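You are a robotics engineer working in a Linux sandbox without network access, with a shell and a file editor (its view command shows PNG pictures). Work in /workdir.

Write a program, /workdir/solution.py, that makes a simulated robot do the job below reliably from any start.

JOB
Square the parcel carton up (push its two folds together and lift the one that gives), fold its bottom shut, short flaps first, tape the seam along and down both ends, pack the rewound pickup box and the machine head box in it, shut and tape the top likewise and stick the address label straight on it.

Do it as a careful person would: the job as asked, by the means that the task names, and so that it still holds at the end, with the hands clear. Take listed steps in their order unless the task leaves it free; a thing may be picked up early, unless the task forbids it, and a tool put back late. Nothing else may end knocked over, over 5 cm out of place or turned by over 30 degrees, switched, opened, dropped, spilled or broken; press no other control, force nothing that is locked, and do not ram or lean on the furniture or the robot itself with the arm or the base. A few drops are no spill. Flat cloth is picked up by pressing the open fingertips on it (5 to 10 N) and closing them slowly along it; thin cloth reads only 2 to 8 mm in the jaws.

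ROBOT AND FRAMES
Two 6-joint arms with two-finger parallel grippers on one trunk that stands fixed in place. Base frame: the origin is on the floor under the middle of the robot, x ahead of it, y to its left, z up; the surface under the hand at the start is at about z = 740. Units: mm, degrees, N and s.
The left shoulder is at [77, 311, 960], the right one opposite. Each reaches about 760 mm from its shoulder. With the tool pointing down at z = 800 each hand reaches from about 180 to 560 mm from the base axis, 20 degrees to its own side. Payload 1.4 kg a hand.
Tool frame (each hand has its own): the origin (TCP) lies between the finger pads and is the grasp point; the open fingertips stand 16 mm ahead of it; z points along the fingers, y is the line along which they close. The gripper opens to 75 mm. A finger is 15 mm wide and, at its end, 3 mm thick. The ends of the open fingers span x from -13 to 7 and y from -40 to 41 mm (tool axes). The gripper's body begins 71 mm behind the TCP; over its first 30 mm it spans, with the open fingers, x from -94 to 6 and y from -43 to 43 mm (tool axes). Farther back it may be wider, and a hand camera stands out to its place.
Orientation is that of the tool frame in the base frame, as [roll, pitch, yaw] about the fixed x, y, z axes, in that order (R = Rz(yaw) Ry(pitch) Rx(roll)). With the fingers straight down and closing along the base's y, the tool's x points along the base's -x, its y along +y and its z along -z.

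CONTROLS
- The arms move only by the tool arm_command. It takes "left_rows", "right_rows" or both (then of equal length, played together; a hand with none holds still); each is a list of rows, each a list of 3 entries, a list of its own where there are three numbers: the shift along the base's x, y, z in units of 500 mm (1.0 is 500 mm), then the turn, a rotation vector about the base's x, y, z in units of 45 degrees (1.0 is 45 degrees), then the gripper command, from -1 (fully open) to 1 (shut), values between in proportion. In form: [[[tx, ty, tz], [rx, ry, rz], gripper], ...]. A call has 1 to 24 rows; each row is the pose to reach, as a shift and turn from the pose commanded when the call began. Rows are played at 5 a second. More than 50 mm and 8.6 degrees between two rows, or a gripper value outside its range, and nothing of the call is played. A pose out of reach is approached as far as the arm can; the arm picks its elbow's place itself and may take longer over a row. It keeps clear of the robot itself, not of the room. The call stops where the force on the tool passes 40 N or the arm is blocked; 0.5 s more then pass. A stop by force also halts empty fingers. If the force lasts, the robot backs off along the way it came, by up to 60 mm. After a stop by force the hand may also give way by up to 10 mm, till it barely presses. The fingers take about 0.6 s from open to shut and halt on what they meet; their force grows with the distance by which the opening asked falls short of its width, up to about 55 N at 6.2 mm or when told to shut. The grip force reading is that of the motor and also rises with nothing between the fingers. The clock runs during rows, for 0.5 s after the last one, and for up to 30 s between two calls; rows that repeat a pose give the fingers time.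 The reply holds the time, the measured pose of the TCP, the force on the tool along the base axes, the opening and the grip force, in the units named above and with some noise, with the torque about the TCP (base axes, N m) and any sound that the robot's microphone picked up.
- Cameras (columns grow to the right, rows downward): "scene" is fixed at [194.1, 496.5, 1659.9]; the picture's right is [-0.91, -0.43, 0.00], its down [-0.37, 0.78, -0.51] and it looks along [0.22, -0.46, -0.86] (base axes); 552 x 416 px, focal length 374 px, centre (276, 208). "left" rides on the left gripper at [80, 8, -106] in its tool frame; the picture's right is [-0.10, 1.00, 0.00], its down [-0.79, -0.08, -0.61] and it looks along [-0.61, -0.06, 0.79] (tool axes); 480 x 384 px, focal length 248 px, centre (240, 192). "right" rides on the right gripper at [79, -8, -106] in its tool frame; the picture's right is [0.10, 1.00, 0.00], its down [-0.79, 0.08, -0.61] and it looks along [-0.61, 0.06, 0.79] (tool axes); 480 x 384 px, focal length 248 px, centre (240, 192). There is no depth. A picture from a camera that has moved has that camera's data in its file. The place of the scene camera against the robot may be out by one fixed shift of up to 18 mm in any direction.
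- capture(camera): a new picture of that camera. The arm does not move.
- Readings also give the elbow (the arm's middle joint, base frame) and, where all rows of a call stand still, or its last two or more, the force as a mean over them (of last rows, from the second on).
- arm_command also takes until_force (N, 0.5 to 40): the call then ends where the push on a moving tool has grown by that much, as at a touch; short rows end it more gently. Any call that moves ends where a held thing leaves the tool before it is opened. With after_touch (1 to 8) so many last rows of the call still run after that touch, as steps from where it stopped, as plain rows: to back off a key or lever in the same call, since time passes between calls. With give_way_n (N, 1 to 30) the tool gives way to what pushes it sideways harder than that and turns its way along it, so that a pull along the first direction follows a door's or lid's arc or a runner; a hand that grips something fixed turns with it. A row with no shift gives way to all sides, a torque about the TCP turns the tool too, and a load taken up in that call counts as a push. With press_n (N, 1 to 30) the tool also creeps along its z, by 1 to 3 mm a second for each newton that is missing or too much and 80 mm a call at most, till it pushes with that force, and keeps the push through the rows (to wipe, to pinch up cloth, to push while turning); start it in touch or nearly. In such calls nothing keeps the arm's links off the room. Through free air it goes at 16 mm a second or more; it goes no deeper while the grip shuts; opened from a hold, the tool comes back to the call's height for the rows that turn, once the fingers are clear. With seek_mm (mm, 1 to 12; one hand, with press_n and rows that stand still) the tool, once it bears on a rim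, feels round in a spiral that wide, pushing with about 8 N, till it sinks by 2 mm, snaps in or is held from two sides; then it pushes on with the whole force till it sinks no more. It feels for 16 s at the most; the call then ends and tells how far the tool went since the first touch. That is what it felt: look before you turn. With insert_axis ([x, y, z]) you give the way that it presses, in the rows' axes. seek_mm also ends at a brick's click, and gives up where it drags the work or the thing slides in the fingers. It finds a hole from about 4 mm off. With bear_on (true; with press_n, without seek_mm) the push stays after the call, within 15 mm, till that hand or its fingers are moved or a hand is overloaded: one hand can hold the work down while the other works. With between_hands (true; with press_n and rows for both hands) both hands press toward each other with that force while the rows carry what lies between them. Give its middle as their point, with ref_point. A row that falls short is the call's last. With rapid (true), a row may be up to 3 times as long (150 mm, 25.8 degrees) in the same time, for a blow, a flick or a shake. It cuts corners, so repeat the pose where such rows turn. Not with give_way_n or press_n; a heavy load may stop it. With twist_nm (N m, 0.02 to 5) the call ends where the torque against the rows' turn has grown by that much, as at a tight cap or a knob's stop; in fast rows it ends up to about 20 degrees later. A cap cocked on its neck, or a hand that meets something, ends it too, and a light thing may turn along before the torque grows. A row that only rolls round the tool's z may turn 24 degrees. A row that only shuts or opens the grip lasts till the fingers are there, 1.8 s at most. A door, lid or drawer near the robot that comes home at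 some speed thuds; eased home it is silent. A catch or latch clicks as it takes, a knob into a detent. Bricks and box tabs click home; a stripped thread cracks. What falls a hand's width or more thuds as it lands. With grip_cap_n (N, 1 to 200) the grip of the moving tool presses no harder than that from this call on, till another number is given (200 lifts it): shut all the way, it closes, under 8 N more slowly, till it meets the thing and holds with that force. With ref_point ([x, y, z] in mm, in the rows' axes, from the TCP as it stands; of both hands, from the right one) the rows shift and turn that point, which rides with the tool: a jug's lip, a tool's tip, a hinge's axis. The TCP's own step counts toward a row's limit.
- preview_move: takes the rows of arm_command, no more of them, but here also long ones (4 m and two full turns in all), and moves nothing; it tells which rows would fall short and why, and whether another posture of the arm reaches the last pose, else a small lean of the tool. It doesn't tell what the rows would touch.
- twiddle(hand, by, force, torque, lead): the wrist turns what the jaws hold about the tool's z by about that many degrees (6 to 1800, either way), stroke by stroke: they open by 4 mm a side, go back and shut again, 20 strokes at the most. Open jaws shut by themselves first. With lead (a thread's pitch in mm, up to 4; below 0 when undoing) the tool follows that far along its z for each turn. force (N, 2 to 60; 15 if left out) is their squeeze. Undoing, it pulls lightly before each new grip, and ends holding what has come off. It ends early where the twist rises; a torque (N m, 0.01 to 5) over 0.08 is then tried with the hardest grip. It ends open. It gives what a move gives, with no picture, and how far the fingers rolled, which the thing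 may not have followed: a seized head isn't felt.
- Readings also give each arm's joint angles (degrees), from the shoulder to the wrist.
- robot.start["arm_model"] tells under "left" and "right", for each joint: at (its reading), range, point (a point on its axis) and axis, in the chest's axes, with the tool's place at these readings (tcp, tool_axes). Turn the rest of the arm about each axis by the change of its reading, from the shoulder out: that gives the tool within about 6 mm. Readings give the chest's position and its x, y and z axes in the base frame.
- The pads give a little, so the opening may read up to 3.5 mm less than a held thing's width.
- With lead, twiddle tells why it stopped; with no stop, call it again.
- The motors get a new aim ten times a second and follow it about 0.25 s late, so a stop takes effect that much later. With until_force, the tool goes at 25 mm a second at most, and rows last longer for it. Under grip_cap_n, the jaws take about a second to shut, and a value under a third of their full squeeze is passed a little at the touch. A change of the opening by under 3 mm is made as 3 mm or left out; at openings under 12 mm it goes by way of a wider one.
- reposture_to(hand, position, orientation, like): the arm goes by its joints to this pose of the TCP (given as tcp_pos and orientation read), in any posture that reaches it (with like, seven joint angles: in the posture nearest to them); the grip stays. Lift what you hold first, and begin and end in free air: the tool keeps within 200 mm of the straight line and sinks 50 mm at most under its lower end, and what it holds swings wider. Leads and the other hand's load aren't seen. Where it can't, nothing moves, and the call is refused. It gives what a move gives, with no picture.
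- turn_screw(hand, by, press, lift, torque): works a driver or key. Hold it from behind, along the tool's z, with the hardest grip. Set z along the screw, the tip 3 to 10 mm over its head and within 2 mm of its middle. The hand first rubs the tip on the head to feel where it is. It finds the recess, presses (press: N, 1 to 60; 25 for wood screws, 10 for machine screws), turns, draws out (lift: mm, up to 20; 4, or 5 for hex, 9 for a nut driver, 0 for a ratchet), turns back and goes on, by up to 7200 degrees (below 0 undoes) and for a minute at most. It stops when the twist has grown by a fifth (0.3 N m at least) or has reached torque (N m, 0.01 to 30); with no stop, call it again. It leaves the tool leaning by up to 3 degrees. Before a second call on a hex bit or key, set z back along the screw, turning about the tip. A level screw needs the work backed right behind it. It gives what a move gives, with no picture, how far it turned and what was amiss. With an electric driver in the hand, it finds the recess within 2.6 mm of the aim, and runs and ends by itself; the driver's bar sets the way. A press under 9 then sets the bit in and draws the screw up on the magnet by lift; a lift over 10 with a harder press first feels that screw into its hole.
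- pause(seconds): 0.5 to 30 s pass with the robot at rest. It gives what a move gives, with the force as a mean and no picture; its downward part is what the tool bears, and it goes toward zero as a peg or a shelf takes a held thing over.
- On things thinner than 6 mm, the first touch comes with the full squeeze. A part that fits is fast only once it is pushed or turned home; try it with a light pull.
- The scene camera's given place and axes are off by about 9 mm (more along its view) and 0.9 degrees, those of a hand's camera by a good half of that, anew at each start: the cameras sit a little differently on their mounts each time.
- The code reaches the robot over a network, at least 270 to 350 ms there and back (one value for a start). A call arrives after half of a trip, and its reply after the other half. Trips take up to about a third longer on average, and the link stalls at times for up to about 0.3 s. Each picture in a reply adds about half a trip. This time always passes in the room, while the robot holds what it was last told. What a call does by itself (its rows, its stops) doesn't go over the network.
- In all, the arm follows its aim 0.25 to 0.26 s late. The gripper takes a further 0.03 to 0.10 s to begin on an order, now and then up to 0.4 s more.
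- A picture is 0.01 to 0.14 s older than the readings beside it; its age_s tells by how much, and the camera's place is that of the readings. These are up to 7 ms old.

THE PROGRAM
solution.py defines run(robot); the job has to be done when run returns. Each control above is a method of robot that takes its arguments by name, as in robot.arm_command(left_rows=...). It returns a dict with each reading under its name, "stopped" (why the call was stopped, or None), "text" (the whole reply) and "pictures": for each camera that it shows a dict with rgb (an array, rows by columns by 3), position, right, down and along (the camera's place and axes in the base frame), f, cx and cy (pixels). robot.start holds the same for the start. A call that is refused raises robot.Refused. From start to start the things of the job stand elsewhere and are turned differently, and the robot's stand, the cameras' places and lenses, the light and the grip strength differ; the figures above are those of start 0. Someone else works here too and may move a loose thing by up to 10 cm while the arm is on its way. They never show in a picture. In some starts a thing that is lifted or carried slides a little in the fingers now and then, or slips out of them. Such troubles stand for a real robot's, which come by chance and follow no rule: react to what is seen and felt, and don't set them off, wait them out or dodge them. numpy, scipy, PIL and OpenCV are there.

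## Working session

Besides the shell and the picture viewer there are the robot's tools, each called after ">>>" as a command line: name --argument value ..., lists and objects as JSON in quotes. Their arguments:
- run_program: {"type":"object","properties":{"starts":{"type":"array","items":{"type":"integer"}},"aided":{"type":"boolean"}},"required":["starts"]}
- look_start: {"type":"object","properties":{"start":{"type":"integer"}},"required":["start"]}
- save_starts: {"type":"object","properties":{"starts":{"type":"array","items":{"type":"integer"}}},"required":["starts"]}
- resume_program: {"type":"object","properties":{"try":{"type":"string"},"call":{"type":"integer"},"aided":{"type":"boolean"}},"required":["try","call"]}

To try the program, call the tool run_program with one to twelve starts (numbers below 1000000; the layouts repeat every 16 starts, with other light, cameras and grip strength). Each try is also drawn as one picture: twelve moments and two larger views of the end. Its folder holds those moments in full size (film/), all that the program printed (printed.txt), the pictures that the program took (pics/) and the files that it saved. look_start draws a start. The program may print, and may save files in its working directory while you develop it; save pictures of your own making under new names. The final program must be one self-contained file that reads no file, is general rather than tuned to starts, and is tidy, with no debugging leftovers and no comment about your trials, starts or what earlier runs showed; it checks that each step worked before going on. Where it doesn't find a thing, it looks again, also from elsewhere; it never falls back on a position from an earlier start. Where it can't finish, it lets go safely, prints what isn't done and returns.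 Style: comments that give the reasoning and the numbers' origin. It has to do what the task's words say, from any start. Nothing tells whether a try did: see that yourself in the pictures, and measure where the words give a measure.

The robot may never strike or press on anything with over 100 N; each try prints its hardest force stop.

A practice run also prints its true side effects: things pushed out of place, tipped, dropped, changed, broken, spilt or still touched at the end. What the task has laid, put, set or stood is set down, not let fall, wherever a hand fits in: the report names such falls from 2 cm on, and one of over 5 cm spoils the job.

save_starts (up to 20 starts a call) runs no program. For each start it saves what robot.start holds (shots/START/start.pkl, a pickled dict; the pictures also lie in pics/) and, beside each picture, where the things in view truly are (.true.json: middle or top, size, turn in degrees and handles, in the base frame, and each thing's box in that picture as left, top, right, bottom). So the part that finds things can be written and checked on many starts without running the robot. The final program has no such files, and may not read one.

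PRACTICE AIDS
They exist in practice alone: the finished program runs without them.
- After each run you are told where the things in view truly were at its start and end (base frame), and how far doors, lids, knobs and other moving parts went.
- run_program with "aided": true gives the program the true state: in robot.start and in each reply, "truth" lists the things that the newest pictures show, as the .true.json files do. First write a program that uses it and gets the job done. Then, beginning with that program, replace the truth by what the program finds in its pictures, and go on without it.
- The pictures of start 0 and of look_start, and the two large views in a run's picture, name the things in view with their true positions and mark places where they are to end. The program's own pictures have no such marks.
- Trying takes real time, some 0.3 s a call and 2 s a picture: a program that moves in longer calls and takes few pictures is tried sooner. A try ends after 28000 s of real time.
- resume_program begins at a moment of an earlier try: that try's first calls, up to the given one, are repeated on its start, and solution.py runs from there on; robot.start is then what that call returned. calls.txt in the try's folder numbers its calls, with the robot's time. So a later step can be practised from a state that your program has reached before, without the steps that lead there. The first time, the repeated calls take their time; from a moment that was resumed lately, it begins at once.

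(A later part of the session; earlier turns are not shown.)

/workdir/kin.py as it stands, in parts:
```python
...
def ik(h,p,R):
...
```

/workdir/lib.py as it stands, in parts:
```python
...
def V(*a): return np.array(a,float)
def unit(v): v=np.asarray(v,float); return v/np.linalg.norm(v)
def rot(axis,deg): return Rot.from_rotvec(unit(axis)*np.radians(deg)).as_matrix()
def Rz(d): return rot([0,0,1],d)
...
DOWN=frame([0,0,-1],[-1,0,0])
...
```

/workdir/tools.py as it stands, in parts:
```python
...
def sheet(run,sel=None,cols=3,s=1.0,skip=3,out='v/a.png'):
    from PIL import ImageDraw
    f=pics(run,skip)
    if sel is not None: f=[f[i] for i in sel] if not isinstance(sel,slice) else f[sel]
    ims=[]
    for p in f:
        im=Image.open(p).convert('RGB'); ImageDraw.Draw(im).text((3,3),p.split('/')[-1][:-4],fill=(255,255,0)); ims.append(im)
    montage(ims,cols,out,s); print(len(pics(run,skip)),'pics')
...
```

>>> resume_program --try "012_start3" --call 31 --aided true

```text
start 3: the program ran to its end; ended at 82 s after 15 calls; force stops 0; side effects: parcel back is still touched; picture: runs/013_start3/film.png
truly, at the start (base frame, mm): parcel carton middle [375.0, -42.0, 742.0], turned -99.0 degrees; rewound pickup box middle [441.0, 300.0, 772.0], turned 10.0 degrees; parcel carton inside top [331.0, -35.0, 818.0], turned -99.0 degrees; machine head box middle [458.0, 211.0, 769.0], turned 10.0 degrees; address label middle [602.0, 283.0, 827.0], turned -80.0 degrees; parcel carton front bottom flap middle [288.0, -28.0, 742.0], turned to 0.0 degrees (shut 90.0, open 0.0); parcel carton left bottom flap middle [297.0, 6.0, 748.0], turned to 0.0 degrees (shut 90.0, open 0.0); parcel carton left wall middle [381.0, -7.0, 748.0],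 turned to 2.0 degrees (shut 90.0, open 0.0); parcel carton back bottom flap middle [264.0, -176.0, 751.0], turned to 0.0 degrees (shut 90.0, open 0.0); parcel carton back wall middle [352.0, -190.0, 751.0], turned to 178.0 degrees (shut 90.0, open 0.0); parcel carton front top flap middle [463.0, -56.0, 742.0], turned to 0.0 degrees (shut 90.0, open 0.0); parcel carton left top flap middle [465.0, -20.0, 748.0], turned to 0.0 degrees (shut 90.0, open 0.0); parcel carton back top flap middle [439.0, -204.0, 751.0], turned to 0.0 degrees (shut 90.0, open 0.0); olive work board middle [536.0, 271.0, 746.0], turned -80.0 degrees; label feeder middle [628.0, 288.0, 789.0], turned -80.0 degrees; red tape gun middle [434.0, -450.0, 769.0], turned -22.0 degrees
truly, at the end (base frame, mm): parcel carton middle [370.0, -100.0, 742.0], turned -98.0 degrees; rewound pickup box middle [441.0, 300.0, 772.0], turned 10.0 degrees; machine head box middle [458.0, 211.0, 769.0], turned 10.0 degrees; address label middle [602.0, 283.0, 827.0], turned -80.0 degrees; parcel carton back wall middle [369.0, -107.0, 895.0], turned to 92.6 degrees (shut 90.0, open 0.0); parcel carton left wall middle [386.0, 7.0, 819.0], turned to 87.4 degrees (shut 90.0, open 0.0); parcel carton right wall middle [353.0, -214.0, 819.0], turned to 87.4 degrees (shut 90.0, open 0.0); parcel carton back top flap middle [457.0, -120.0, 895.0], turned to 0.0 degrees (shut 90.0, open 0.0); parcel carton back bottom flap middle [281.0, -94.0, 895.0], turned to -0.0 degrees (shut 90.0, open 0.0); parcel carton left top flap middle [470.0, -5.0, 819.0], turned to 0.0 degrees (shut 90.0, open 0.0); parcel carton left bottom flap middle [302.0, 20.0, 819.0], turned to -0.3 degrees (shut 90.0, open 0.0); parcel carton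 right top flap middle [437.0, -227.0, 818.0], turned to -0.0 degrees (shut 90.0, open 0.0); parcel carton right bottom flap middle [269.0, -202.0, 818.0], turned to 0.5 degrees (shut 90.0, open 0.0); parcel carton front top flap middle [458.0, -113.0, 742.0], turned to 0.0 degrees (shut 90.0, open 0.0); parcel carton front bottom flap middle [282.0, -87.0, 742.0], turned to 0.7 degrees (shut 90.0, open 0.0); olive work board middle [536.0, 271.0, 746.0], turned -80.0 degrees
truly, parts that move: parcel carton front bottom flap turns from 90 (shut) to 0 (open) degrees: 0 at the start, 0 to 0.8 on the way, 0.7 at the end; parcel carton left bottom flap turns from 90 (shut) to 0 (open) degrees: 0 at the start, -0.3 to 0 on the way, -0.3 at the end; parcel carton left wall turns from 90 (shut) to 0 (open) degrees: 2 at the start, 2 to 135 on the way, 87.4 at the end; parcel carton back bottom flap turns from 90 (shut) to 0 (open) degrees: 0 at the start, 0 to 0 on the way, -0 at the end; parcel carton back wall turns from 90 (shut) to 0 (open) degrees: 178 at the start, 45 to 178 on the way, 92.6 at the end; parcel carton front top flap turns from 90 (shut) to 0 (open) degrees: 0 at the start, 0 to 0 on the way, 0 at the end; parcel carton left top flap turns from 90 (shut) to 0 (open) degrees: 0 at the start, 0 to 0 on the way, 0 at the end; parcel carton back top flap turns from 90 (shut) to 0 (open) degrees: 0 at the start, 0 to 0 on the way, 0 at the end
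 -3.8  4.4] op 0.0 q [ -2  18 111  46  54  11]
    backB=-0 backT=0 backW=106 frontB=1 frontT=0 leftB=-0 leftT=0 leftW=74 rightB=0 [381.0, -43.0, 743.0] -96.0 1
#34 t49 l p [393.5  72.5 760.3] err [ 1.4  9.2 -3.1] [ 2.  -0.1  0.5] F [-1.2  3.1  2.1] op 0.0 q [ 20  44 104  18  58  24]
#34 t49 r p [ 373.1 -146.9  902.8] err [ 3.3 -2.6  3.9] [ 0.6 -1.1 -0.2] F [-0.4 -1.4  1.7] op 0.0 q [  8  17 111  39  54  21]
    backB=-0 backT=0 backW=83 frontB=1 frontT=0 leftB=-0 leftT=0 leftW=97 rightB=0 [381.0, -43.0, 743.0] -96.0 1
== saved sq call 35
#36 t52 r p [ 363.2 -213.2  897.7] err [ 0.8  0.7 -1.2] [ 0.4 -0.8  0.1] F [-2.7  1.3 -0.7] op 0.0 q [ -3  18 112  47  53   7]
    backB=-0 backT=0 backW=109 frontB=1 frontT=0 leftB=-0 leftT=0 leftW=71 rightB=0 rightT=-0 rightW=71 [381.0, -43.0, 742.0] -96.0 0
#37 t54 r p [ 370.6 -143.9  903.9] err [0.8 0.4 5. ] [ 0.8 -0.5 -0.1] F [-1.3 -3.4  1.9] op 0.0 q [  8  17 111  39  54  22]
#38 t57 l p [393.5  72.4 760.3] err [ 1.4  9.1 -3.1] [ 1.9 -0.   0.5] F [-0.6  2.4  0.1] op 0.0 q [ 20  44 104  18  58  24]
#38 t57 r p [ 372.9 -105.7  892.7] err [-1.4 -4.2  2.2] [-0.8 -0.2 -0.4] F [-1.1 -2.8  1.4] op 0.0 q [ 15  19 111  34  57  29]
    backB=-0 backT=0 backW=62 frontB=1 frontT=0 leftB=-0 leftT=0 leftW=118 rightB=0 rightT=-0 rightW=118 [375.0, -70.0, 746.0] -97.0 2
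#40 t61 r p [ 362.1 -191.4  904.9] err [-1.7  9.6 14.4] [ 3.7  0.1 -0.1] F [-1.4 -0.6  5.4] op 0.0 q [ -1  17 112  46  50  11]
    backB=-0 backT=0 backW=99 frontB=1 frontT=0 leftB=-0 leftT=0 leftW=81 rightB=0 rightT=-0 rightW=81 [375.0, -69.0, 742.0] -97.0 0
#41 t64 r p [ 374.3 -102.7  896.1] err [ 0.  -1.2  5.6] [ 0.8  0.1 -0. ] F [-2.1 -1.7  1.8] op 0.0 q [ 15  20 110  34  56  29]
#42 t66 l p [395.2  68.4 761.2] err [ 3.1  5.1 -2.2] [ 1.3 -0.6  0.5] F [-0.6  1.8 -0.7] op 0.0 q [ 20  45 104  17  58  24]
#42 t66 r p [379.6 -60.8 873.4] err [ 0.9 -1.2  7.2] [ 0.8 -0.1 -0.1] F [-1.7 -1.7  3.3] op 0.0 q [ 21  24 110  26  57  36]
    backB=-0 backT=0 backW=45 frontB=1 frontT=0 leftB=-0 leftT=0 leftW=135 rightB=0 rightT=-0 rightW=135 [369.0, -101.0, 749.0] -98.0 4
#44 t71 r p [ 365.6 -166.4  905.2] err [-0.5 12.6 19. ] [5.4 0.1 0. ] F [-1.9  0.2  5.5] op 0.0 q [  3  18 112  42  48  16]
    backB=-0 backT=0 backW=92 frontB=1 frontT=0 leftB=-0 leftT=0 leftW=88 rightB=0 rightT=-0 rightW=88 [370.0, -100.0, 742.0] -98.0 0
    backB=-0 backT=0 backW=93 frontB=1 frontT=0 leftB=-0 leftT=0 leftW=87 rightB=0 rightT=-0 rightW=88 [370.0, -100.0, 742.0] -98.0 0
== saved end call 46
```

```bash
cd /workdir; cut -c1-170 runs/013*/printed.txt | head -14; python3 -c "
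from tools import *
sheet(13,slice(-4,None),cols=4,skip=0)"
```

```text
#32 t43 l p [393.7  70.9 761.1] err [ 3.5 19.7 -7.9] [ 4.2 -0.1  1.4] F [ 2.4  6.  -0.5] op 0.0 q [ 20  45 104  18  58  24]
#32 t43 r p [ 358.7 -270.   853.5] err [  4.4 -19.6  -8.2] [-4.8 -1.6 -0.3] F [ 0.8 -8.6  2.9] op 0.0 q [-13  24 113  45  54  -4]
    backB=-0 backT=0 backW=139 frontB=1 frontT=0 leftB=-0 leftT=0 leftW=41 rightB=0 [381.0, -42.0, 742.0] -96.0 0
#33 t46 l p [393.5  72.5 760.3] err [ 1.4  9.2 -3.1] [ 2.  -0.1  0.5] F [-2.   2.4  2.2] op 0.0 q [ 20  44 104  18  58  24]
#33 t46 r p [ 366.9 -204.8  896.9] err [ 2.8 -6.9  3.3] [-1.  -0.4 -0.8] F [-0.3 -3.8  4.4] op 0.0 q [ -2  18 111  46  54  11]
    backB=-0 backT=0 backW=106 frontB=1 frontT=0 leftB=-0 leftT=0 leftW=74 rightB=0 [381.0, -43.0, 743.0] -96.0 1
#34 t49 l p [393.5  72.5 760.3] err [ 1.4  9.2 -3.1] [ 2.  -0.1  0.5] F [-1.2  3.1  2.1] op 0.0 q [ 20  44 104  18  58  24]
#34 t49 r p [ 373.1 -146.9  902.8] err [ 3.3 -2.6  3.9] [ 0.6 -1.1 -0.2] F [-0.4 -1.4  1.7] op 0.0 q [  8  17 111  39  54  21]
    backB=-0 backT=0 backW=83 frontB=1 frontT=0 leftB=-0 leftT=0 leftW=97 rightB=0 [381.0, -43.0, 743.0] -96.0 1
== saved sq call 35
#36 t52 r p [ 363.2 -213.2  897.7] err [ 0.8  0.7 -1.2] [ 0.4 -0.8  0.1] F [-2.7  1.3 -0.7] op 0.0 q [ -3  18 112  47  53   7]
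    backB=-0 backT=0 backW=109 frontB=1 frontT=0 leftB=-0 leftT=0 leftW=71 rightB=0 rightT=-0 rightW=71 [381.0, -43.0, 742.0] -96.0 0
#37 t54 r p [ 370.6 -143.9  903.9] err [0.8 0.4 5. ] [ 0.8 -0.5 -0.1] F [-1.3 -3.4  1.9] op 0.0 q [  8  17 111  39  54  22]
#38 t57 l p [393.5  72.4 760.3] err [ 1.4  9.1 -3.1] [ 1.9 -0.   0.5] F [-0.6  2.4  0.1] op 0.0 q [ 20  44 104  18  58  24]
5 pics
```

View /workdir/v/a.png

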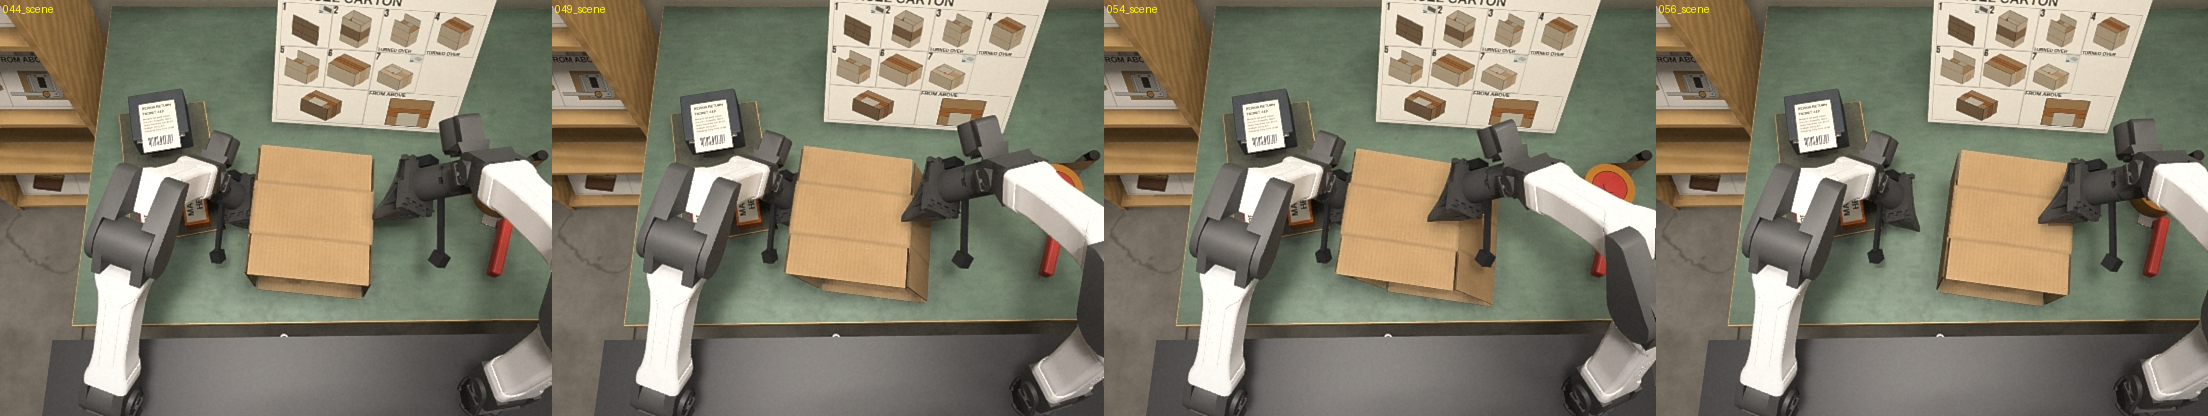

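```bash
cd /workdir
cat > t.py <<'E'
from kin import *
# gun frame origin at roller centre
def gunpose(roller,trav,tau):
    t=unit(trav); Z=V(0,0,1); x=-(t*np.cos(np.radians(tau))+Z*np.sin(np.radians(tau)))
    y=-t*np.sin(np.radians(tau))+Z*np.cos(np.radians(tau))
    return roller,np.stack([x,y,np.cross(x,y)],1)
def grip(gam,gx,rev=False):
    R=rot([0,1,0],-gam)@DOWN@Rz(180 if rev else 0); return V(gx-142,34.5,0),R
def margin(c,az,top,gam,gx,rev,t0=80,t1=40):
    t=Rz(az)@V(1,0,0); c=V(c[0],c[1],0); P=[];RR=[]
    for s,z,tau in[(-135,-40,t0),(-121,11,t0-15),(0,11,45),(121,11,t1),(121,-45,t1),(135,-45,t1+25)]:
        o,G=gunpose(c+t*s+V(0,0,top+z),t,tau); g,R=grip(gam,gx,rev); P.append(o+G@g); RR.append(G@R)
    q,m,L=ik('right',np.array(P),np.array(RR)); return m.min(),q[m.argmin()]
if __name__=='__main__':
  for rev in(False,True):
    for top in(917,845):
        print('rev',rev,'top',top)
        for c in[(330,-200),(330,-50),(400,-200),(400,-50),(480,-200),(480,-50)]:
            out=[]
            for gam in(-20,0,20,40):
                res=[(margin(c,az,top,gam,-60,rev)[0],az) for az in range(0,360,5)]
                ok=[az for m,az in res if m>3]
                out.append(f"g{gam}: best {max(res)[0]:.0f}@{max(res)[1]} ok {ok[:1]}..{ok[-1:]} n{len(ok)}")
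            print(c,' | '.join(out))
E
python3 t.py
```

```text
rev False top 917
(330, -200) g-20: best -44@65 ok []..[] n0 | g0: best -52@155 ok []..[] n0 | g20: best -35@160 ok []..[] n0 | g40: best -32@165 ok []..[] n0
(330, -50) g-20: best -43@90 ok []..[] n0 | g0: best -52@195 ok []..[] n0 | g20: best 9@195 ok [195]..[195] n1 | g40: best -1@200 ok []..[] n0
(400, -200) g-20: best -45@70 ok []..[] n0 | g0: best -52@165 ok []..[] n0 | g20: best 2@170 ok []..[] n0 | g40: best -5@170 ok []..[] n0
(400, -50) g-20: best -35@80 ok []..[] n0 | g0: best -52@190 ok []..[] n0 | g20: best 1@190 ok []..[] n0 | g40: best -2@185 ok []..[] n0
(480, -200) g-20: best -36@55 ok []..[] n0 | g0: best -52@170 ok []..[] n0 | g20: best 3@165 ok []..[] n0 | g40: best -5@160 ok []..[] n0
(480, -50) g-20: best -30@70 ok []..[] n0 | g0: best -52@190 ok []..[] n0 | g20: best -12@180 ok []..[] n0 | g40: best -16@175 ok []..[] n0
rev False top 845
(330, -200) g-20: best -65@115 ok []..[] n0 | g0: best -52@130 ok []..[] n0 | g20: best -18@190 ok []..[] n0 | g40: best -17@165 ok []..[] n0
(330, -50) g-20: best -54@140 ok []..[] n0 | g0: best -52@165 ok []..[] n0 | g20: best 7@200 ok [200]..[200] n1 | g40: best 7@200 ok [200]..[200] n1
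(400, -200) g-20: best -54@115 ok []..[] n0 | g0: best -52@135 ok []..[] n0 | g20: best 0@170 ok []..[] n0 | g40: best -15@190 ok []..[] n0
(400, -50) g-20: best -50@95 ok []..[] n0 | g0: best -52@190 ok []..[] n0 | g20: best -1@195 ok []..[] n0 | g40: best -1@190 ok []..[] n0
(480, -200) g-20: best -48@75 ok []..[] n0 | g0: best -52@170 ok []..[] n0 | g20: best -2@170 ok []..[] n0 | g40: best -2@170 ok []..[] n0
(480, -50) g-20: best -39@80 ok []..[] n0 | g0: best -52@190 ok []..[] n0 | g20: best -5@180 ok []..[] n0 | g40: best -9@175 ok []..[] n0
rev True top 917
(330, -200) g-20: best -7@110 ok []..[] n0 | g0: best 23@115 ok [70]..[150] n17 | g20: best 17@140 ok [95]..[155] n13 | g40: best 10@145 ok [130]..[155] n6
(330, -50) g-20: best 2@130 ok []..[] n0 | g0: best 32@135 ok [85]..[175] n19 | g20: best 31@155 ok [115]..[190] n16 | g40: best 27@160 ok [135]..[190] n12
(400, -200) g-20: best 1@105 ok []..[] n0 | g0: best 30@110 ok [55]..[145] n19 | g20: best 31@135 ok [85]..[165] n17 | g40: best 29@145 ok [110]..[165] n12
(400, -50) g-20: best 7@95 ok [90]..[130] n9 | g0: best 38@125 ok [90]..[175] n18 | g20: best 40@150 ok [110]..[185] n16 | g40: best 31@150 ok [130]..[170] n9
(480, -200) g-20: best 8@75 ok [65]..[110] n10 | g0: best 38@100 ok [70]..[155] n18 | g20: best 41@125 ok [90]..[160] n15 | g40: best 30@125 ok [110]..[145] n8
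(480, -50) g-20: best 9@110 ok [85]..[140] n12 | g0: best 42@120 ok [95]..[180] n18 | g20: best 46@140 ok [110]..[165] n12 | g40: best 19@135 ok [130]..[145] n4
rev True top 845
(330, -200) g-20: best -34@80 ok []..[] n0 | g0: best 9@115 ok [100]..[125] n6 | g20: best 17@135 ok [85]..[155] n15 | g40: best 22@145 ok [115]..[165] n11
(330, -50) g-20: best -26@130 ok []..[] n0 | g0: best 18@130 ok [80]..[160] n17 | g20: best 28@150 ok [110]..[175] n14 | g40: best 27@160 ok [130]..[200] n15
(400, -200) g-20: best -28@100 ok []..[] n0 | g0: best 17@105 ok [55]..[130] n16 | g20: best 25@125 ok [80]..[150] n15 | g40: best 29@145 ok [105]..[175] n15
(400, -50) g-20: best -17@135 ok []..[] n0 | g0: best 26@120 ok [85]..[155] n15 | g20: best 34@145 ok [105]..[170] n14 | g40: best 36@160 ok [125]..[185] n13
(480, -200) g-20: best -16@110 ok []..[] n0 | g0: best 26@95 ok [65]..[135] n15 | g20: best 37@120 ok [85]..[150] n14 | g40: best 36@135 ok [105]..[160] n12
(480, -50) g-20: best -8@125 ok []..[] n0 | g0: best 33@115 ok [90]..[160] n15 | g20: best 46@140 ok [105]..[175] n15 | g40: best 35@140 ok [125]..[160] n8
```

```bash
cd /workdir && ls && cat lib.py && cat kin.py
```

```text
__pycache__
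kin.py
lib.py
pics
runs
shots
solution.py
start0
t.py
tab.py
tools.py
v
import numpy as np, pickle, os, json, time
from scipy.spatial.transform import Rotation as Rot
np.set_printoptions(precision=1, suppress=True, linewidth=200)
def V(*a): return np.array(a,float)
def unit(v): v=np.asarray(v,float); return v/np.linalg.norm(v)
def rot(axis,deg): return Rot.from_rotvec(unit(axis)*np.radians(deg)).as_matrix()
def Rz(d): return rot([0,0,1],d)
def rv(R): return np.degrees(Rot.from_matrix(R).as_rotvec())
def frame(z,x):
    z=unit(z); x=np.asarray(x,float); x=unit(x-z*(x@z)); return np.stack([x,np.cross(z,x),z],1)
DOWN=frame([0,0,-1],[-1,0,0])
class Kin:
    def __init__(s,m,chest=(0,0,960)):
        k=[0,1,3,4,5,6]; c=np.array(chest,float)
        s.q0=np.array(m['at'])[k]; s.lim=np.array(m['range'])[k]
        s.pt=np.array(m['point'])[k]+c; s.ax=np.array([unit(m['axis'][i]) for i in k])
        s.p0=np.array(m['tcp'])+c; s.R0=Rot.from_matrix(np.array(m['tool_axes'])).as_matrix()
    def fk(s,q):
        R=np.eye(3); t=np.zeros(3); P=[];A=[]
        for i in range(6):
            P.append(R@s.pt[i]+t); A.append(R@s.ax[i])
            a=s.ax[i]; th=np.radians(q[i]-s.q0[i]); K=np.array([[0,-a[2],a[1]],[a[2],0,-a[0]],[-a[1],a[0],0]])
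            Ri=np.eye(3)+np.sin(th)*K+(1-np.cos(th))*K@K
            t=t+R@(s.pt[i]-Ri@s.pt[i]); R=R@Ri
        return R@s.p0+t,R@s.R0,np.array(P),np.array(A)
    def ik(s,p,R,q=None,n=40):
        q=np.array(s.q0 if q is None else q,float)
        for it in range(n):
            pp,RR,P,A=s.fk(q)
            e=np.r_[p-pp,200*Rot.from_matrix(R@RR.T).as_rotvec()]
            if np.linalg.norm(e)<0.3: break
            J=np.r_[np.cross(A,pp-P).T,200*A.T]
            d=np.degrees(J.T@np.linalg.solve(J@J.T+25*np.eye(6),e))
            q=q+d*min(1,25/np.abs(d).max())
        ok=np.linalg.norm(e)<1
        return q,(np.minimum(q-s.lim[:,0],s.lim[:,1]-q).min() if ok else -99)
class Bot:
    def __init__(s,robot):
        s.robot=robot; s.n=0; s.r=robot.start; s.cmd={}; s.g={}; s.truth={}; s.mem={}
        s.take(robot.start)
        if 'arm_model' in robot.start: s.kin={h:Kin(robot.start['arm_model'][h]) for h in ('left','right')}
        for h in ('left','right'): s.sync(h); s.g[h]=-1
    def take(s,r):
        if 'left_tcp_pos' in r: s.r=r
        for t in r.get('truth',[]) or []: s.truth[t['name']]=t
    def call(s,name,**k):
        s.n+=1; r=getattr(s.robot,name)(**k); s.take(r); return r
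    def pose(s,h): return np.array(s.r[h+'_tcp_pos']),Rot.from_euler('xyz',s.r[h+'_orientation'],degrees=True).as_matrix()
    def q(s,h): return np.array(s.r[h+'_joint angles'])[[0,1,3,4,5,6]]
    def F(s,h): return np.array(s.r.get(h+'_mean force',s.r[h+'_contact_force']))
    def sync(s,h): s.cmd[h]=s.pose(h)
    def cap(s,c): return s.call('capture',camera=c)['pictures'][c]
    def play(s,paths,quiet=False,**k):
        """paths: hand -> list of (p,R,g)"""
        n=max(len(v) for v in paths.values())
        paths={h:v+[v[-1]]*(n-len(v)) for h,v in paths.items()}
        for h,v in paths.items():
            q=s.q(h); bad=[]
            for i,(p,R,g) in enumerate(v):
                q,m=s.kin[h].ik(p,R,q)
                if m<0: bad.append((i,np.round(q).astype(int).tolist(),round(m)))
            if bad: print('  UNREACHABLE',h,len(bad),'of',n,bad[0],bad[-1])
        for i in range(0,n,24):
            a={}
            for h,v in paths.items():
                p0,R0=s.cmd[h]
                a[h+'_rows']=[[((p-p0)/500).tolist(),(rv(R@R0.T)/45).tolist(),float(g)] for p,R,g in v[i:i+24]]
            r=s.call('arm_command',**a,**k)
            for h,v in paths.items():
                p,R,g=v[i:i+24][-1]; s.cmd[h]=(p,R); s.g[h]=g
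            for h in paths:
                p,R=s.pose(h)
                if not r['stopped'] and ('short' in r['text'] or 'reach' in r['text']):
                    print('  FAR',h,p-s.cmd[h][0],[l for l in r['text'].split('\n') if not l.startswith(('left_','right_','chest','time'))]); s.sync(h)
            if r['stopped']:
                for h in paths: s.sync(h)
                print('  STOP',r['stopped'][:75])
                break
        if not quiet:
            for h in paths: s.show(h)
        return r
    def show(s,h):
        p,R=s.pose(h); pc,Rc=s.cmd[h]
        print(f"#{s.n} t{s.r['time']:.0f} {h[0]} p",p,'err',p-pc,rv(R@Rc.T),'F',s.F(h),'op',s.r[h+'_opening'],'q',np.round(s.q(h)).astype(int))
    def seg(s,a,b,v=40,w=8,n=None):
        (p0,R0,g0),(p1,R1,g1)=a,b; r=rv(R1@R0.T)
        n=n or max(1,int(np.ceil(max(np.linalg.norm(p1-p0)/v,np.linalg.norm(r)/w))))
        return [(p0+(p1-p0)*k/n,Rot.from_rotvec(np.radians(r)*k/n).as_matrix()@R0,g1) for k in range(1,n+1)]
    def path(s,h,way,v=40,w=8):
        cur=(*s.cmd[h],s.g[h]); out=[]
        for x in way:
            x=tuple(x)+(None,)*(3-len(x))
            x=tuple(c if y is None else y for c,y in zip(cur,x)); x=(np.array(x[0],float),x[1],x[2])
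            out+=s.seg(cur,x,v,w); cur=x
        return out
    def go(s,h,p=None,R=None,g=None,v=40,w=8,**k): return s.play({h:s.path(h,[(p,R,g)],v,w)},**k)
    def via(s,h,way,v=40,w=8,**k): return s.play({h:s.path(h,way,v,w)},**k)
    def both(s,l,r,v=40,w=8,**k): return s.play({'left':s.path('left',l,v,w),'right':s.path('right',r,v,w)},**k)
    def rel(s,h,d,**k): return s.go(h,s.cmd[h][0]+np.array(d,float),**k)
    def save(s,tag):
        d=dict(s.__dict__); d.pop('robot'); d['r']={k:v for k,v in s.r.items() if k!='pictures'}
        pickle.dump(d,open(f'state_{tag}.pkl','wb')); print('== saved',tag,'call',s.n)
    @staticmethod
    def load(robot,path):
        s=Bot.__new__(Bot); s.__dict__=pickle.load(open(path,'rb')); s.robot=robot; s.take(robot.start); return s
    def ang(s):
        print('   ',' '.join(f"{n[14:].replace(' bottom flap','B').replace(' top flap','T').replace(' wall','W')}={t['now']:.0f}" for n,t in sorted(s.truth.items()) if n.startswith('parcel carton ') and 'now' in t), s.truth.get('parcel carton',{}).get('centre'),s.truth.get('parcel carton',{}).get('yaw'),s.truth.get('parcel carton',{}).get('tilt'))
def lookat(cam,target,up):
    """tool pose that puts the hand camera at cam looking at target, picture's top toward up"""
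    a=unit(np.array(target,float)-cam); u=np.array(up,float); d=-unit(u-a*(u@a))
    Rc=np.stack([np.cross(d,a),d,a],1); Rt=np.array([[0,1,0],[-.79,0,-.61],[-.61,0,.79]]).T; Rt=Rot.from_matrix(Rt).as_matrix()
    R=Rc@Rt.T; return np.array(cam,float)-R@V(80,0,-106),R
def best_look(b,h,cam,target,pref=None):
    out=[]
    a=unit(np.array(target,float)-cam); e1=unit(np.cross(a,[.1,.2,1])); e2=np.cross(a,e1)
    for t in range(0,360,15):
        p,R=lookat(np.array(cam,float),target,e1*np.cos(np.radians(t))+e2*np.sin(np.radians(t)))
        q,m=b.kin[h].ik(p,R,b.q(h))
        low=min(p[2]-16,(p+R@V(-94,43,-71))[2],(p+R@V(-94,-43,-71))[2])
        if m>2: out.append((min(m,10)+min(low-800,60)*.3-.02*np.abs(q-b.q(h)).sum(),p,R,q,low))
    return max(out,key=lambda x:x[0]) if out else None
def jmove(b,h,p,R,g=None,q=None,**k):
    K=b.kin[h]; q0,_=K.ik(*b.cmd[h],b.q(h))
    q1=K.ik(p,R,q0)[0] if q is None else q
    way=[K.fk(q0+(q1-q0)*t)[:2]+(g,) for t in np.linspace(0,1,2+int(np.abs(q1-q0).max()/7))[1:]]
    return b.via(h,way,**k)
def aim(b,h,cam,target,above=15):
    """like best_look but the target sits 'above' degrees over the picture's middle"""
    out=[]; cam=np.array(cam,float)
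    a=unit(np.array(target,float)-cam); e1=unit(np.cross(a,[.1,.2,1])); e2=np.cross(a,e1)
    for t in range(0,360,15):
        up=e1*np.cos(np.radians(t))+e2*np.sin(np.radians(t))
        p,R=lookat(cam,cam+a-up*np.tan(np.radians(above)),up)
        q,m=b.kin[h].ik(p,R,b.q(h))
        low=min(p[2]-16,(p+R@V(-94,43,-71))[2],(p+R@V(-94,-43,-71))[2])
        if m>2: out.append((min(m,10)+min(low-800,60)*.3-.02*np.abs(q-b.q(h)).sum(),p,R,q,low))
    return max(out,key=lambda x:x[0]) if out else None
def exp(r): return Rot.from_rotvec(np.radians(r)).as_matrix()
def tipof(P): return P[0]+P[1]@V(0,0,16)
def tip(P,R): return np.array(P,float)-R@V(0,0,16)
def carton(b):
    """pose of the front wall from truth"""
    t=b.truth['parcel carton inside']; C=Rz(t['yaw']); c=np.array(t['top'])+C[:,1]*44.5; c[2]=740
    return c,t['yaw'],C
import numpy as np
from scipy.spatial.transform import Rotation as Rot
from lib import V,unit,rot,Rz,rv,frame,DOWN
BASE={'left':V(60,300,960),'right':V(60,-300,960)}
LO=V(-140,-88,2,-88,-88,-118); HI=V(140,118,175,88,88,118)
def ik(h,p,R):
    p=np.asarray(p,float); R=np.asarray(R,float)
    W=p+R@V(-44,0,-166.3)-BASE[h]
    a=np.arctan2(W[...,1],W[...,0]); ca,sa=np.cos(a),np.sin(a)
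    def loc(v): return ca*v[...,0]+sa*v[...,1],-sa*v[...,0]+ca*v[...,1],v[...,2]
    zx,zy,zz=loc(R[...,2]); xx,xy,xz=loc(R[...,0])
    b=np.arcsin(np.clip(zy,-1,1)); P=np.arctan2(-zz,zx); cP,sP=np.cos(P),np.sin(P)
    c=np.arctan2(-np.sin(b)*(xx*cP-xz*sP)+np.cos(b)*xy,-xx*sP-xz*cP)
    r=np.hypot(W[...,0],W[...,1])-20-74*cP; z=W[...,2]+74*sP
    d=np.hypot(r,z); L1,L2=264,252.2
    ce=(d*d-L1*L1-L2*L2)/(2*L1*L2); e=np.arccos(np.clip(ce,-1,1))
    j2=np.arctan2(r,z)-np.arctan2(L2*np.sin(e),L1+L2*np.cos(e)); j3=e+np.radians(13.76)
    q=np.degrees(np.stack([a,j2,j3,P+np.pi/2-j2-j3,b,c],-1))
    m=np.minimum(np.minimum(q-LO,HI-q).min(-1),(L1+L2-d)*.5)
    def pt(r,z): return BASE[h]+np.stack([r*ca,r*sa,z],-1)
    el=pt(20+L1*np.sin(j2),L1*np.cos(j2)); wr=pt(20+r,z); Wp=W+BASE[h]
    up=np.stack([sP*ca,sP*sa,cP],-1)
    links=np.stack([el,.67*el+.33*wr,.33*el+.67*wr,wr,Wp,Wp+55*up],-2)
    return q,m,links
LINK_R=V(45,38,38,42,35,36)
def hand_pts(opening,h='right'):
    P=[]
    for s in(-1,1):
        for z,x0,x1,t in[(15,-7,6,3),(0,-17,7,4),(-18,-32,8,7),(-38,-50,10,14),(-50,-68,11,18),(-60,-92,12,21),(-70,-92,12,21)]:
            for x in np.linspace(x0,x1,2+int((x1-x0)/30)):
                P+=[(x,s*opening/2,z,0),(x,s*(opening/2+t),z,0)]
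    P+=[(x,y,z,0) for x in(-90,-44,6) for y in(-43,0,43) for z in(-71,-85)]
    P+=[(-44,0,-105,30),(-44,0,-135,30),(-72,0,-95,18),(10,0,-110,8),(45,0,-110,8),(82,8 if h=='left' else -8,-108,18)]
    P=np.array(P,float); return P[:,:3],P[:,3]
def spheres(h,p,R,opening):
    q,m,L=ik(h,p,R); P,r=hand_pts(opening,h)
    X=np.asarray(p)[...,None,:]+P@np.swapaxes(R,-1,-2)
    return np.concatenate([X,L],-2),np.r_[r,LINK_R],q,m,np.r_[P[:,2],np.full(6,-200)]
def box_dist(X,box):
    c,R,size=box; d=np.abs((X-c)@R)-np.asarray(size)/2
    return np.linalg.norm(np.maximum(d,0),axis=-1)+np.minimum(d.max(-1),0)
def tool(az,tilt,roll):
    """fingers lean by tilt from straight down toward azimuth az; roll 0 has the camera behind/below"""
    return Rz(az)@rot([0,1,0],-tilt)@DOWN@Rz(roll)
if __name__=='__main__':
    for h,p,R in[('right',V(421,-440.8,965.8),DOWN),('left',V(392.7,-1.9,976.6),tool(-50,40,20))]:
        print(ik(h,p,R)[:2])
    import pickle; from lib import Kin
    d=pickle.load(open('shots/3/start.pkl','rb')); print(Kin(d['arm_model']['left']).ik(p,R))
```

```bash
cd /workdir && cat solution.py && cat tools.py && cat t.py && ls runs
```

```text
import sys; sys.path.insert(0,'/workdir')
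from lib import *
from kin import *
def run(robot):
    b=Bot.load(robot,'/workdir/runs/012_start3/state_open.pkl'); Z=V(0,0,1)
    c,yaw,C=carton(b); u=C[:,0]
    act={h:b.pose(h) for h in('left','right')}; off={h:(b.cmd[h][0]-act[h][0],rv(b.cmd[h][1]@act[h][1].T)) for h in act}
    def arc(t,r=150): return u*r*np.cos(np.radians(t))+Z*r*np.sin(np.radians(t))
    def at(t):
        k=np.interp(t,[16,45,70],[1,.2,0.1]); r=np.interp(t,[50,80],[150,140])
        return {h:(act[h][0]+off[h][0]*k+((arc(t,r)-arc(16)) if h=='right' else 0),exp(off[h][1]*k)@act[h][1],1) for h in act}
    def goto(a,z):
        T=np.linspace(a,z,2+int(abs(z-a)/3))[1:]
        b.play({h:[at(t)[h] for t in T] for h in act}); b.ang()
    goto(16,40); goto(40,70); goto(70,92); b.cap('scene'); b.save('sq')
    p=b.cmd['right'][0]
    b.rel('right',u*70,v=8); b.ang()
    b.go('right',p,v=10); goto(92,110); b.cap('scene')
    p=b.cmd['right'][0]
    b.rel('right',u*100,v=8); b.ang()
    b.go('right',p,v=10); goto(110,130); b.cap('scene')
    b.rel('right',u*120+Z*20,v=8); b.cap('scene'); b.ang()
    b.call('pause',seconds=10); b.ang(); b.save('end')
import numpy as np, cv2, json
from PIL import Image
def load(path):
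    j=json.load(open(path[:-4]+'.json'))
    j['rgb']=np.array(Image.open(path).convert('RGB'))
    return j
def proj(c,P):
    P=np.asarray(P,float); d=P-np.array(c['position'])
    z=d@np.array(c['along'])
    return np.stack([c['cx']+c['f']*(d@np.array(c['right']))/z, c['cy']+c['f']*(d@np.array(c['down']))/z],-1)
def crop(path,box,s,out):
    im=Image.open(path).convert('RGB').crop(box)
    im=im.resize((int(im.width*s),int(im.height*s)),Image.LANCZOS); im.save(out); return im
def montage(paths,cols,out,s=1.0):
    ims=[Image.open(p).convert('RGB') if isinstance(p,str) else p for p in paths]
    ims=[i.resize((int(i.width*s),int(i.height*s)),Image.LANCZOS) for i in ims]
    w=max(i.width for i in ims);h=max(i.height for i in ims)
    rows=(len(ims)+cols-1)//cols
    W=Image.new('RGB',(w*cols,h*rows))
    for k,i in enumerate(ims): W.paste(i,((k%cols)*w,(k//cols)*h))
    W.save(out)
import glob,sys
def pics(run,skip=3):
    return sorted(glob.glob(f'/workdir/runs/{run:03d}_*/pics/*.png'))[skip:]
def sheet(run,sel=None,cols=3,s=1.0,skip=3,out='v/a.png'):
    from PIL import ImageDraw
    f=pics(run,skip)
    if sel is not None: f=[f[i] for i in sel] if not isinstance(sel,slice) else f[sel]
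    ims=[]
    for p in f:
        im=Image.open(p).convert('RGB'); ImageDraw.Draw(im).text((3,3),p.split('/')[-1][:-4],fill=(255,255,0)); ims.append(im)
    montage(ims,cols,out,s); print(len(pics(run,skip)),'pics')
def rect(c,o,ex,ey,xr,yr,s=3,grid=20):
    """rectified view of the plane o+x*ex+y*ey (y up)"""
    xs=np.arange(xr[0],xr[1],1/s); ys=np.arange(yr[1],yr[0],-1/s)
    P=np.array(o,float)+xs[None,:,None]*np.array(ex,float)+ys[:,None,None]*np.array(ey,float)
    uv=proj(c,P).astype(np.float32)
    im=cv2.remap(np.ascontiguousarray(c['rgb']),uv[...,0]-.5,uv[...,1]-.5,cv2.INTER_CUBIC)
    if grid:
        o2=im.copy()
        for x in range(int(np.ceil(xr[0]/grid))*grid,int(xr[1]),grid):
            k=int((x-xr[0])*s); cv2.line(o2,(k,0),(k,im.shape[0]),(0,255,255),1)
        for y in range(int(np.ceil(yr[0]/grid))*grid,int(yr[1]),grid):
            k=int((yr[1]-y)*s); cv2.line(o2,(0,k),(im.shape[1],k),(0,255,255),1)
        im=cv2.addWeighted(im,.7,o2,.3,0)
        for x in range(int(np.ceil(xr[0]/grid))*grid,int(xr[1]),grid): cv2.putText(im,str(x),(int((x-xr[0])*s)+2,12),0,.4,(255,255,0))
        for y in range(int(np.ceil(yr[0]/grid))*grid,int(yr[1]),grid): cv2.putText(im,str(y),(2,int((yr[1]-y)*s)-2),0,.4,(255,255,0))
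    return Image.fromarray(im)
from kin import *
# gun frame origin at roller centre
def gunpose(roller,trav,tau):
    t=unit(trav); Z=V(0,0,1); x=-(t*np.cos(np.radians(tau))+Z*np.sin(np.radians(tau)))
    y=-t*np.sin(np.radians(tau))+Z*np.cos(np.radians(tau))
    return roller,np.stack([x,y,np.cross(x,y)],1)
def grip(gam,gx,rev=False):
    R=rot([0,1,0],-gam)@DOWN@Rz(180 if rev else 0); return V(gx-142,34.5,0),R
def margin(c,az,top,gam,gx,rev,t0=80,t1=40):
    t=Rz(az)@V(1,0,0); c=V(c[0],c[1],0); P=[];RR=[]
    for s,z,tau in[(-135,-40,t0),(-121,11,t0-15),(0,11,45),(121,11,t1),(121,-45,t1),(135,-45,t1+25)]:
        o,G=gunpose(c+t*s+V(0,0,top+z),t,tau); g,R=grip(gam,gx,rev); P.append(o+G@g); RR.append(G@R)
    q,m,L=ik('right',np.array(P),np.array(RR)); return m.min(),q[m.argmin()]
if __name__=='__main__':
  for rev in(False,True):
    for top in(917,845):
        print('rev',rev,'top',top)
        for c in[(330,-200),(330,-50),(400,-200),(400,-50),(480,-200),(480,-50)]:
            out=[]
            for gam in(-20,0,20,40):
                res=[(margin(c,az,top,gam,-60,rev)[0],az) for az in range(0,360,5)]
                ok=[az for m,az in res if m>3]
                out.append(f"g{gam}: best {max(res)[0]:.0f}@{max(res)[1]} ok {ok[:1]}..{ok[-1:]} n{len(ok)}")
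            print(c,' | '.join(out))
002_start3
003_start3
004_start3
005_start3
006_start3
007_start3
008_start3
009_start3
010_start3
011_start3
012_start3
013_start3
```

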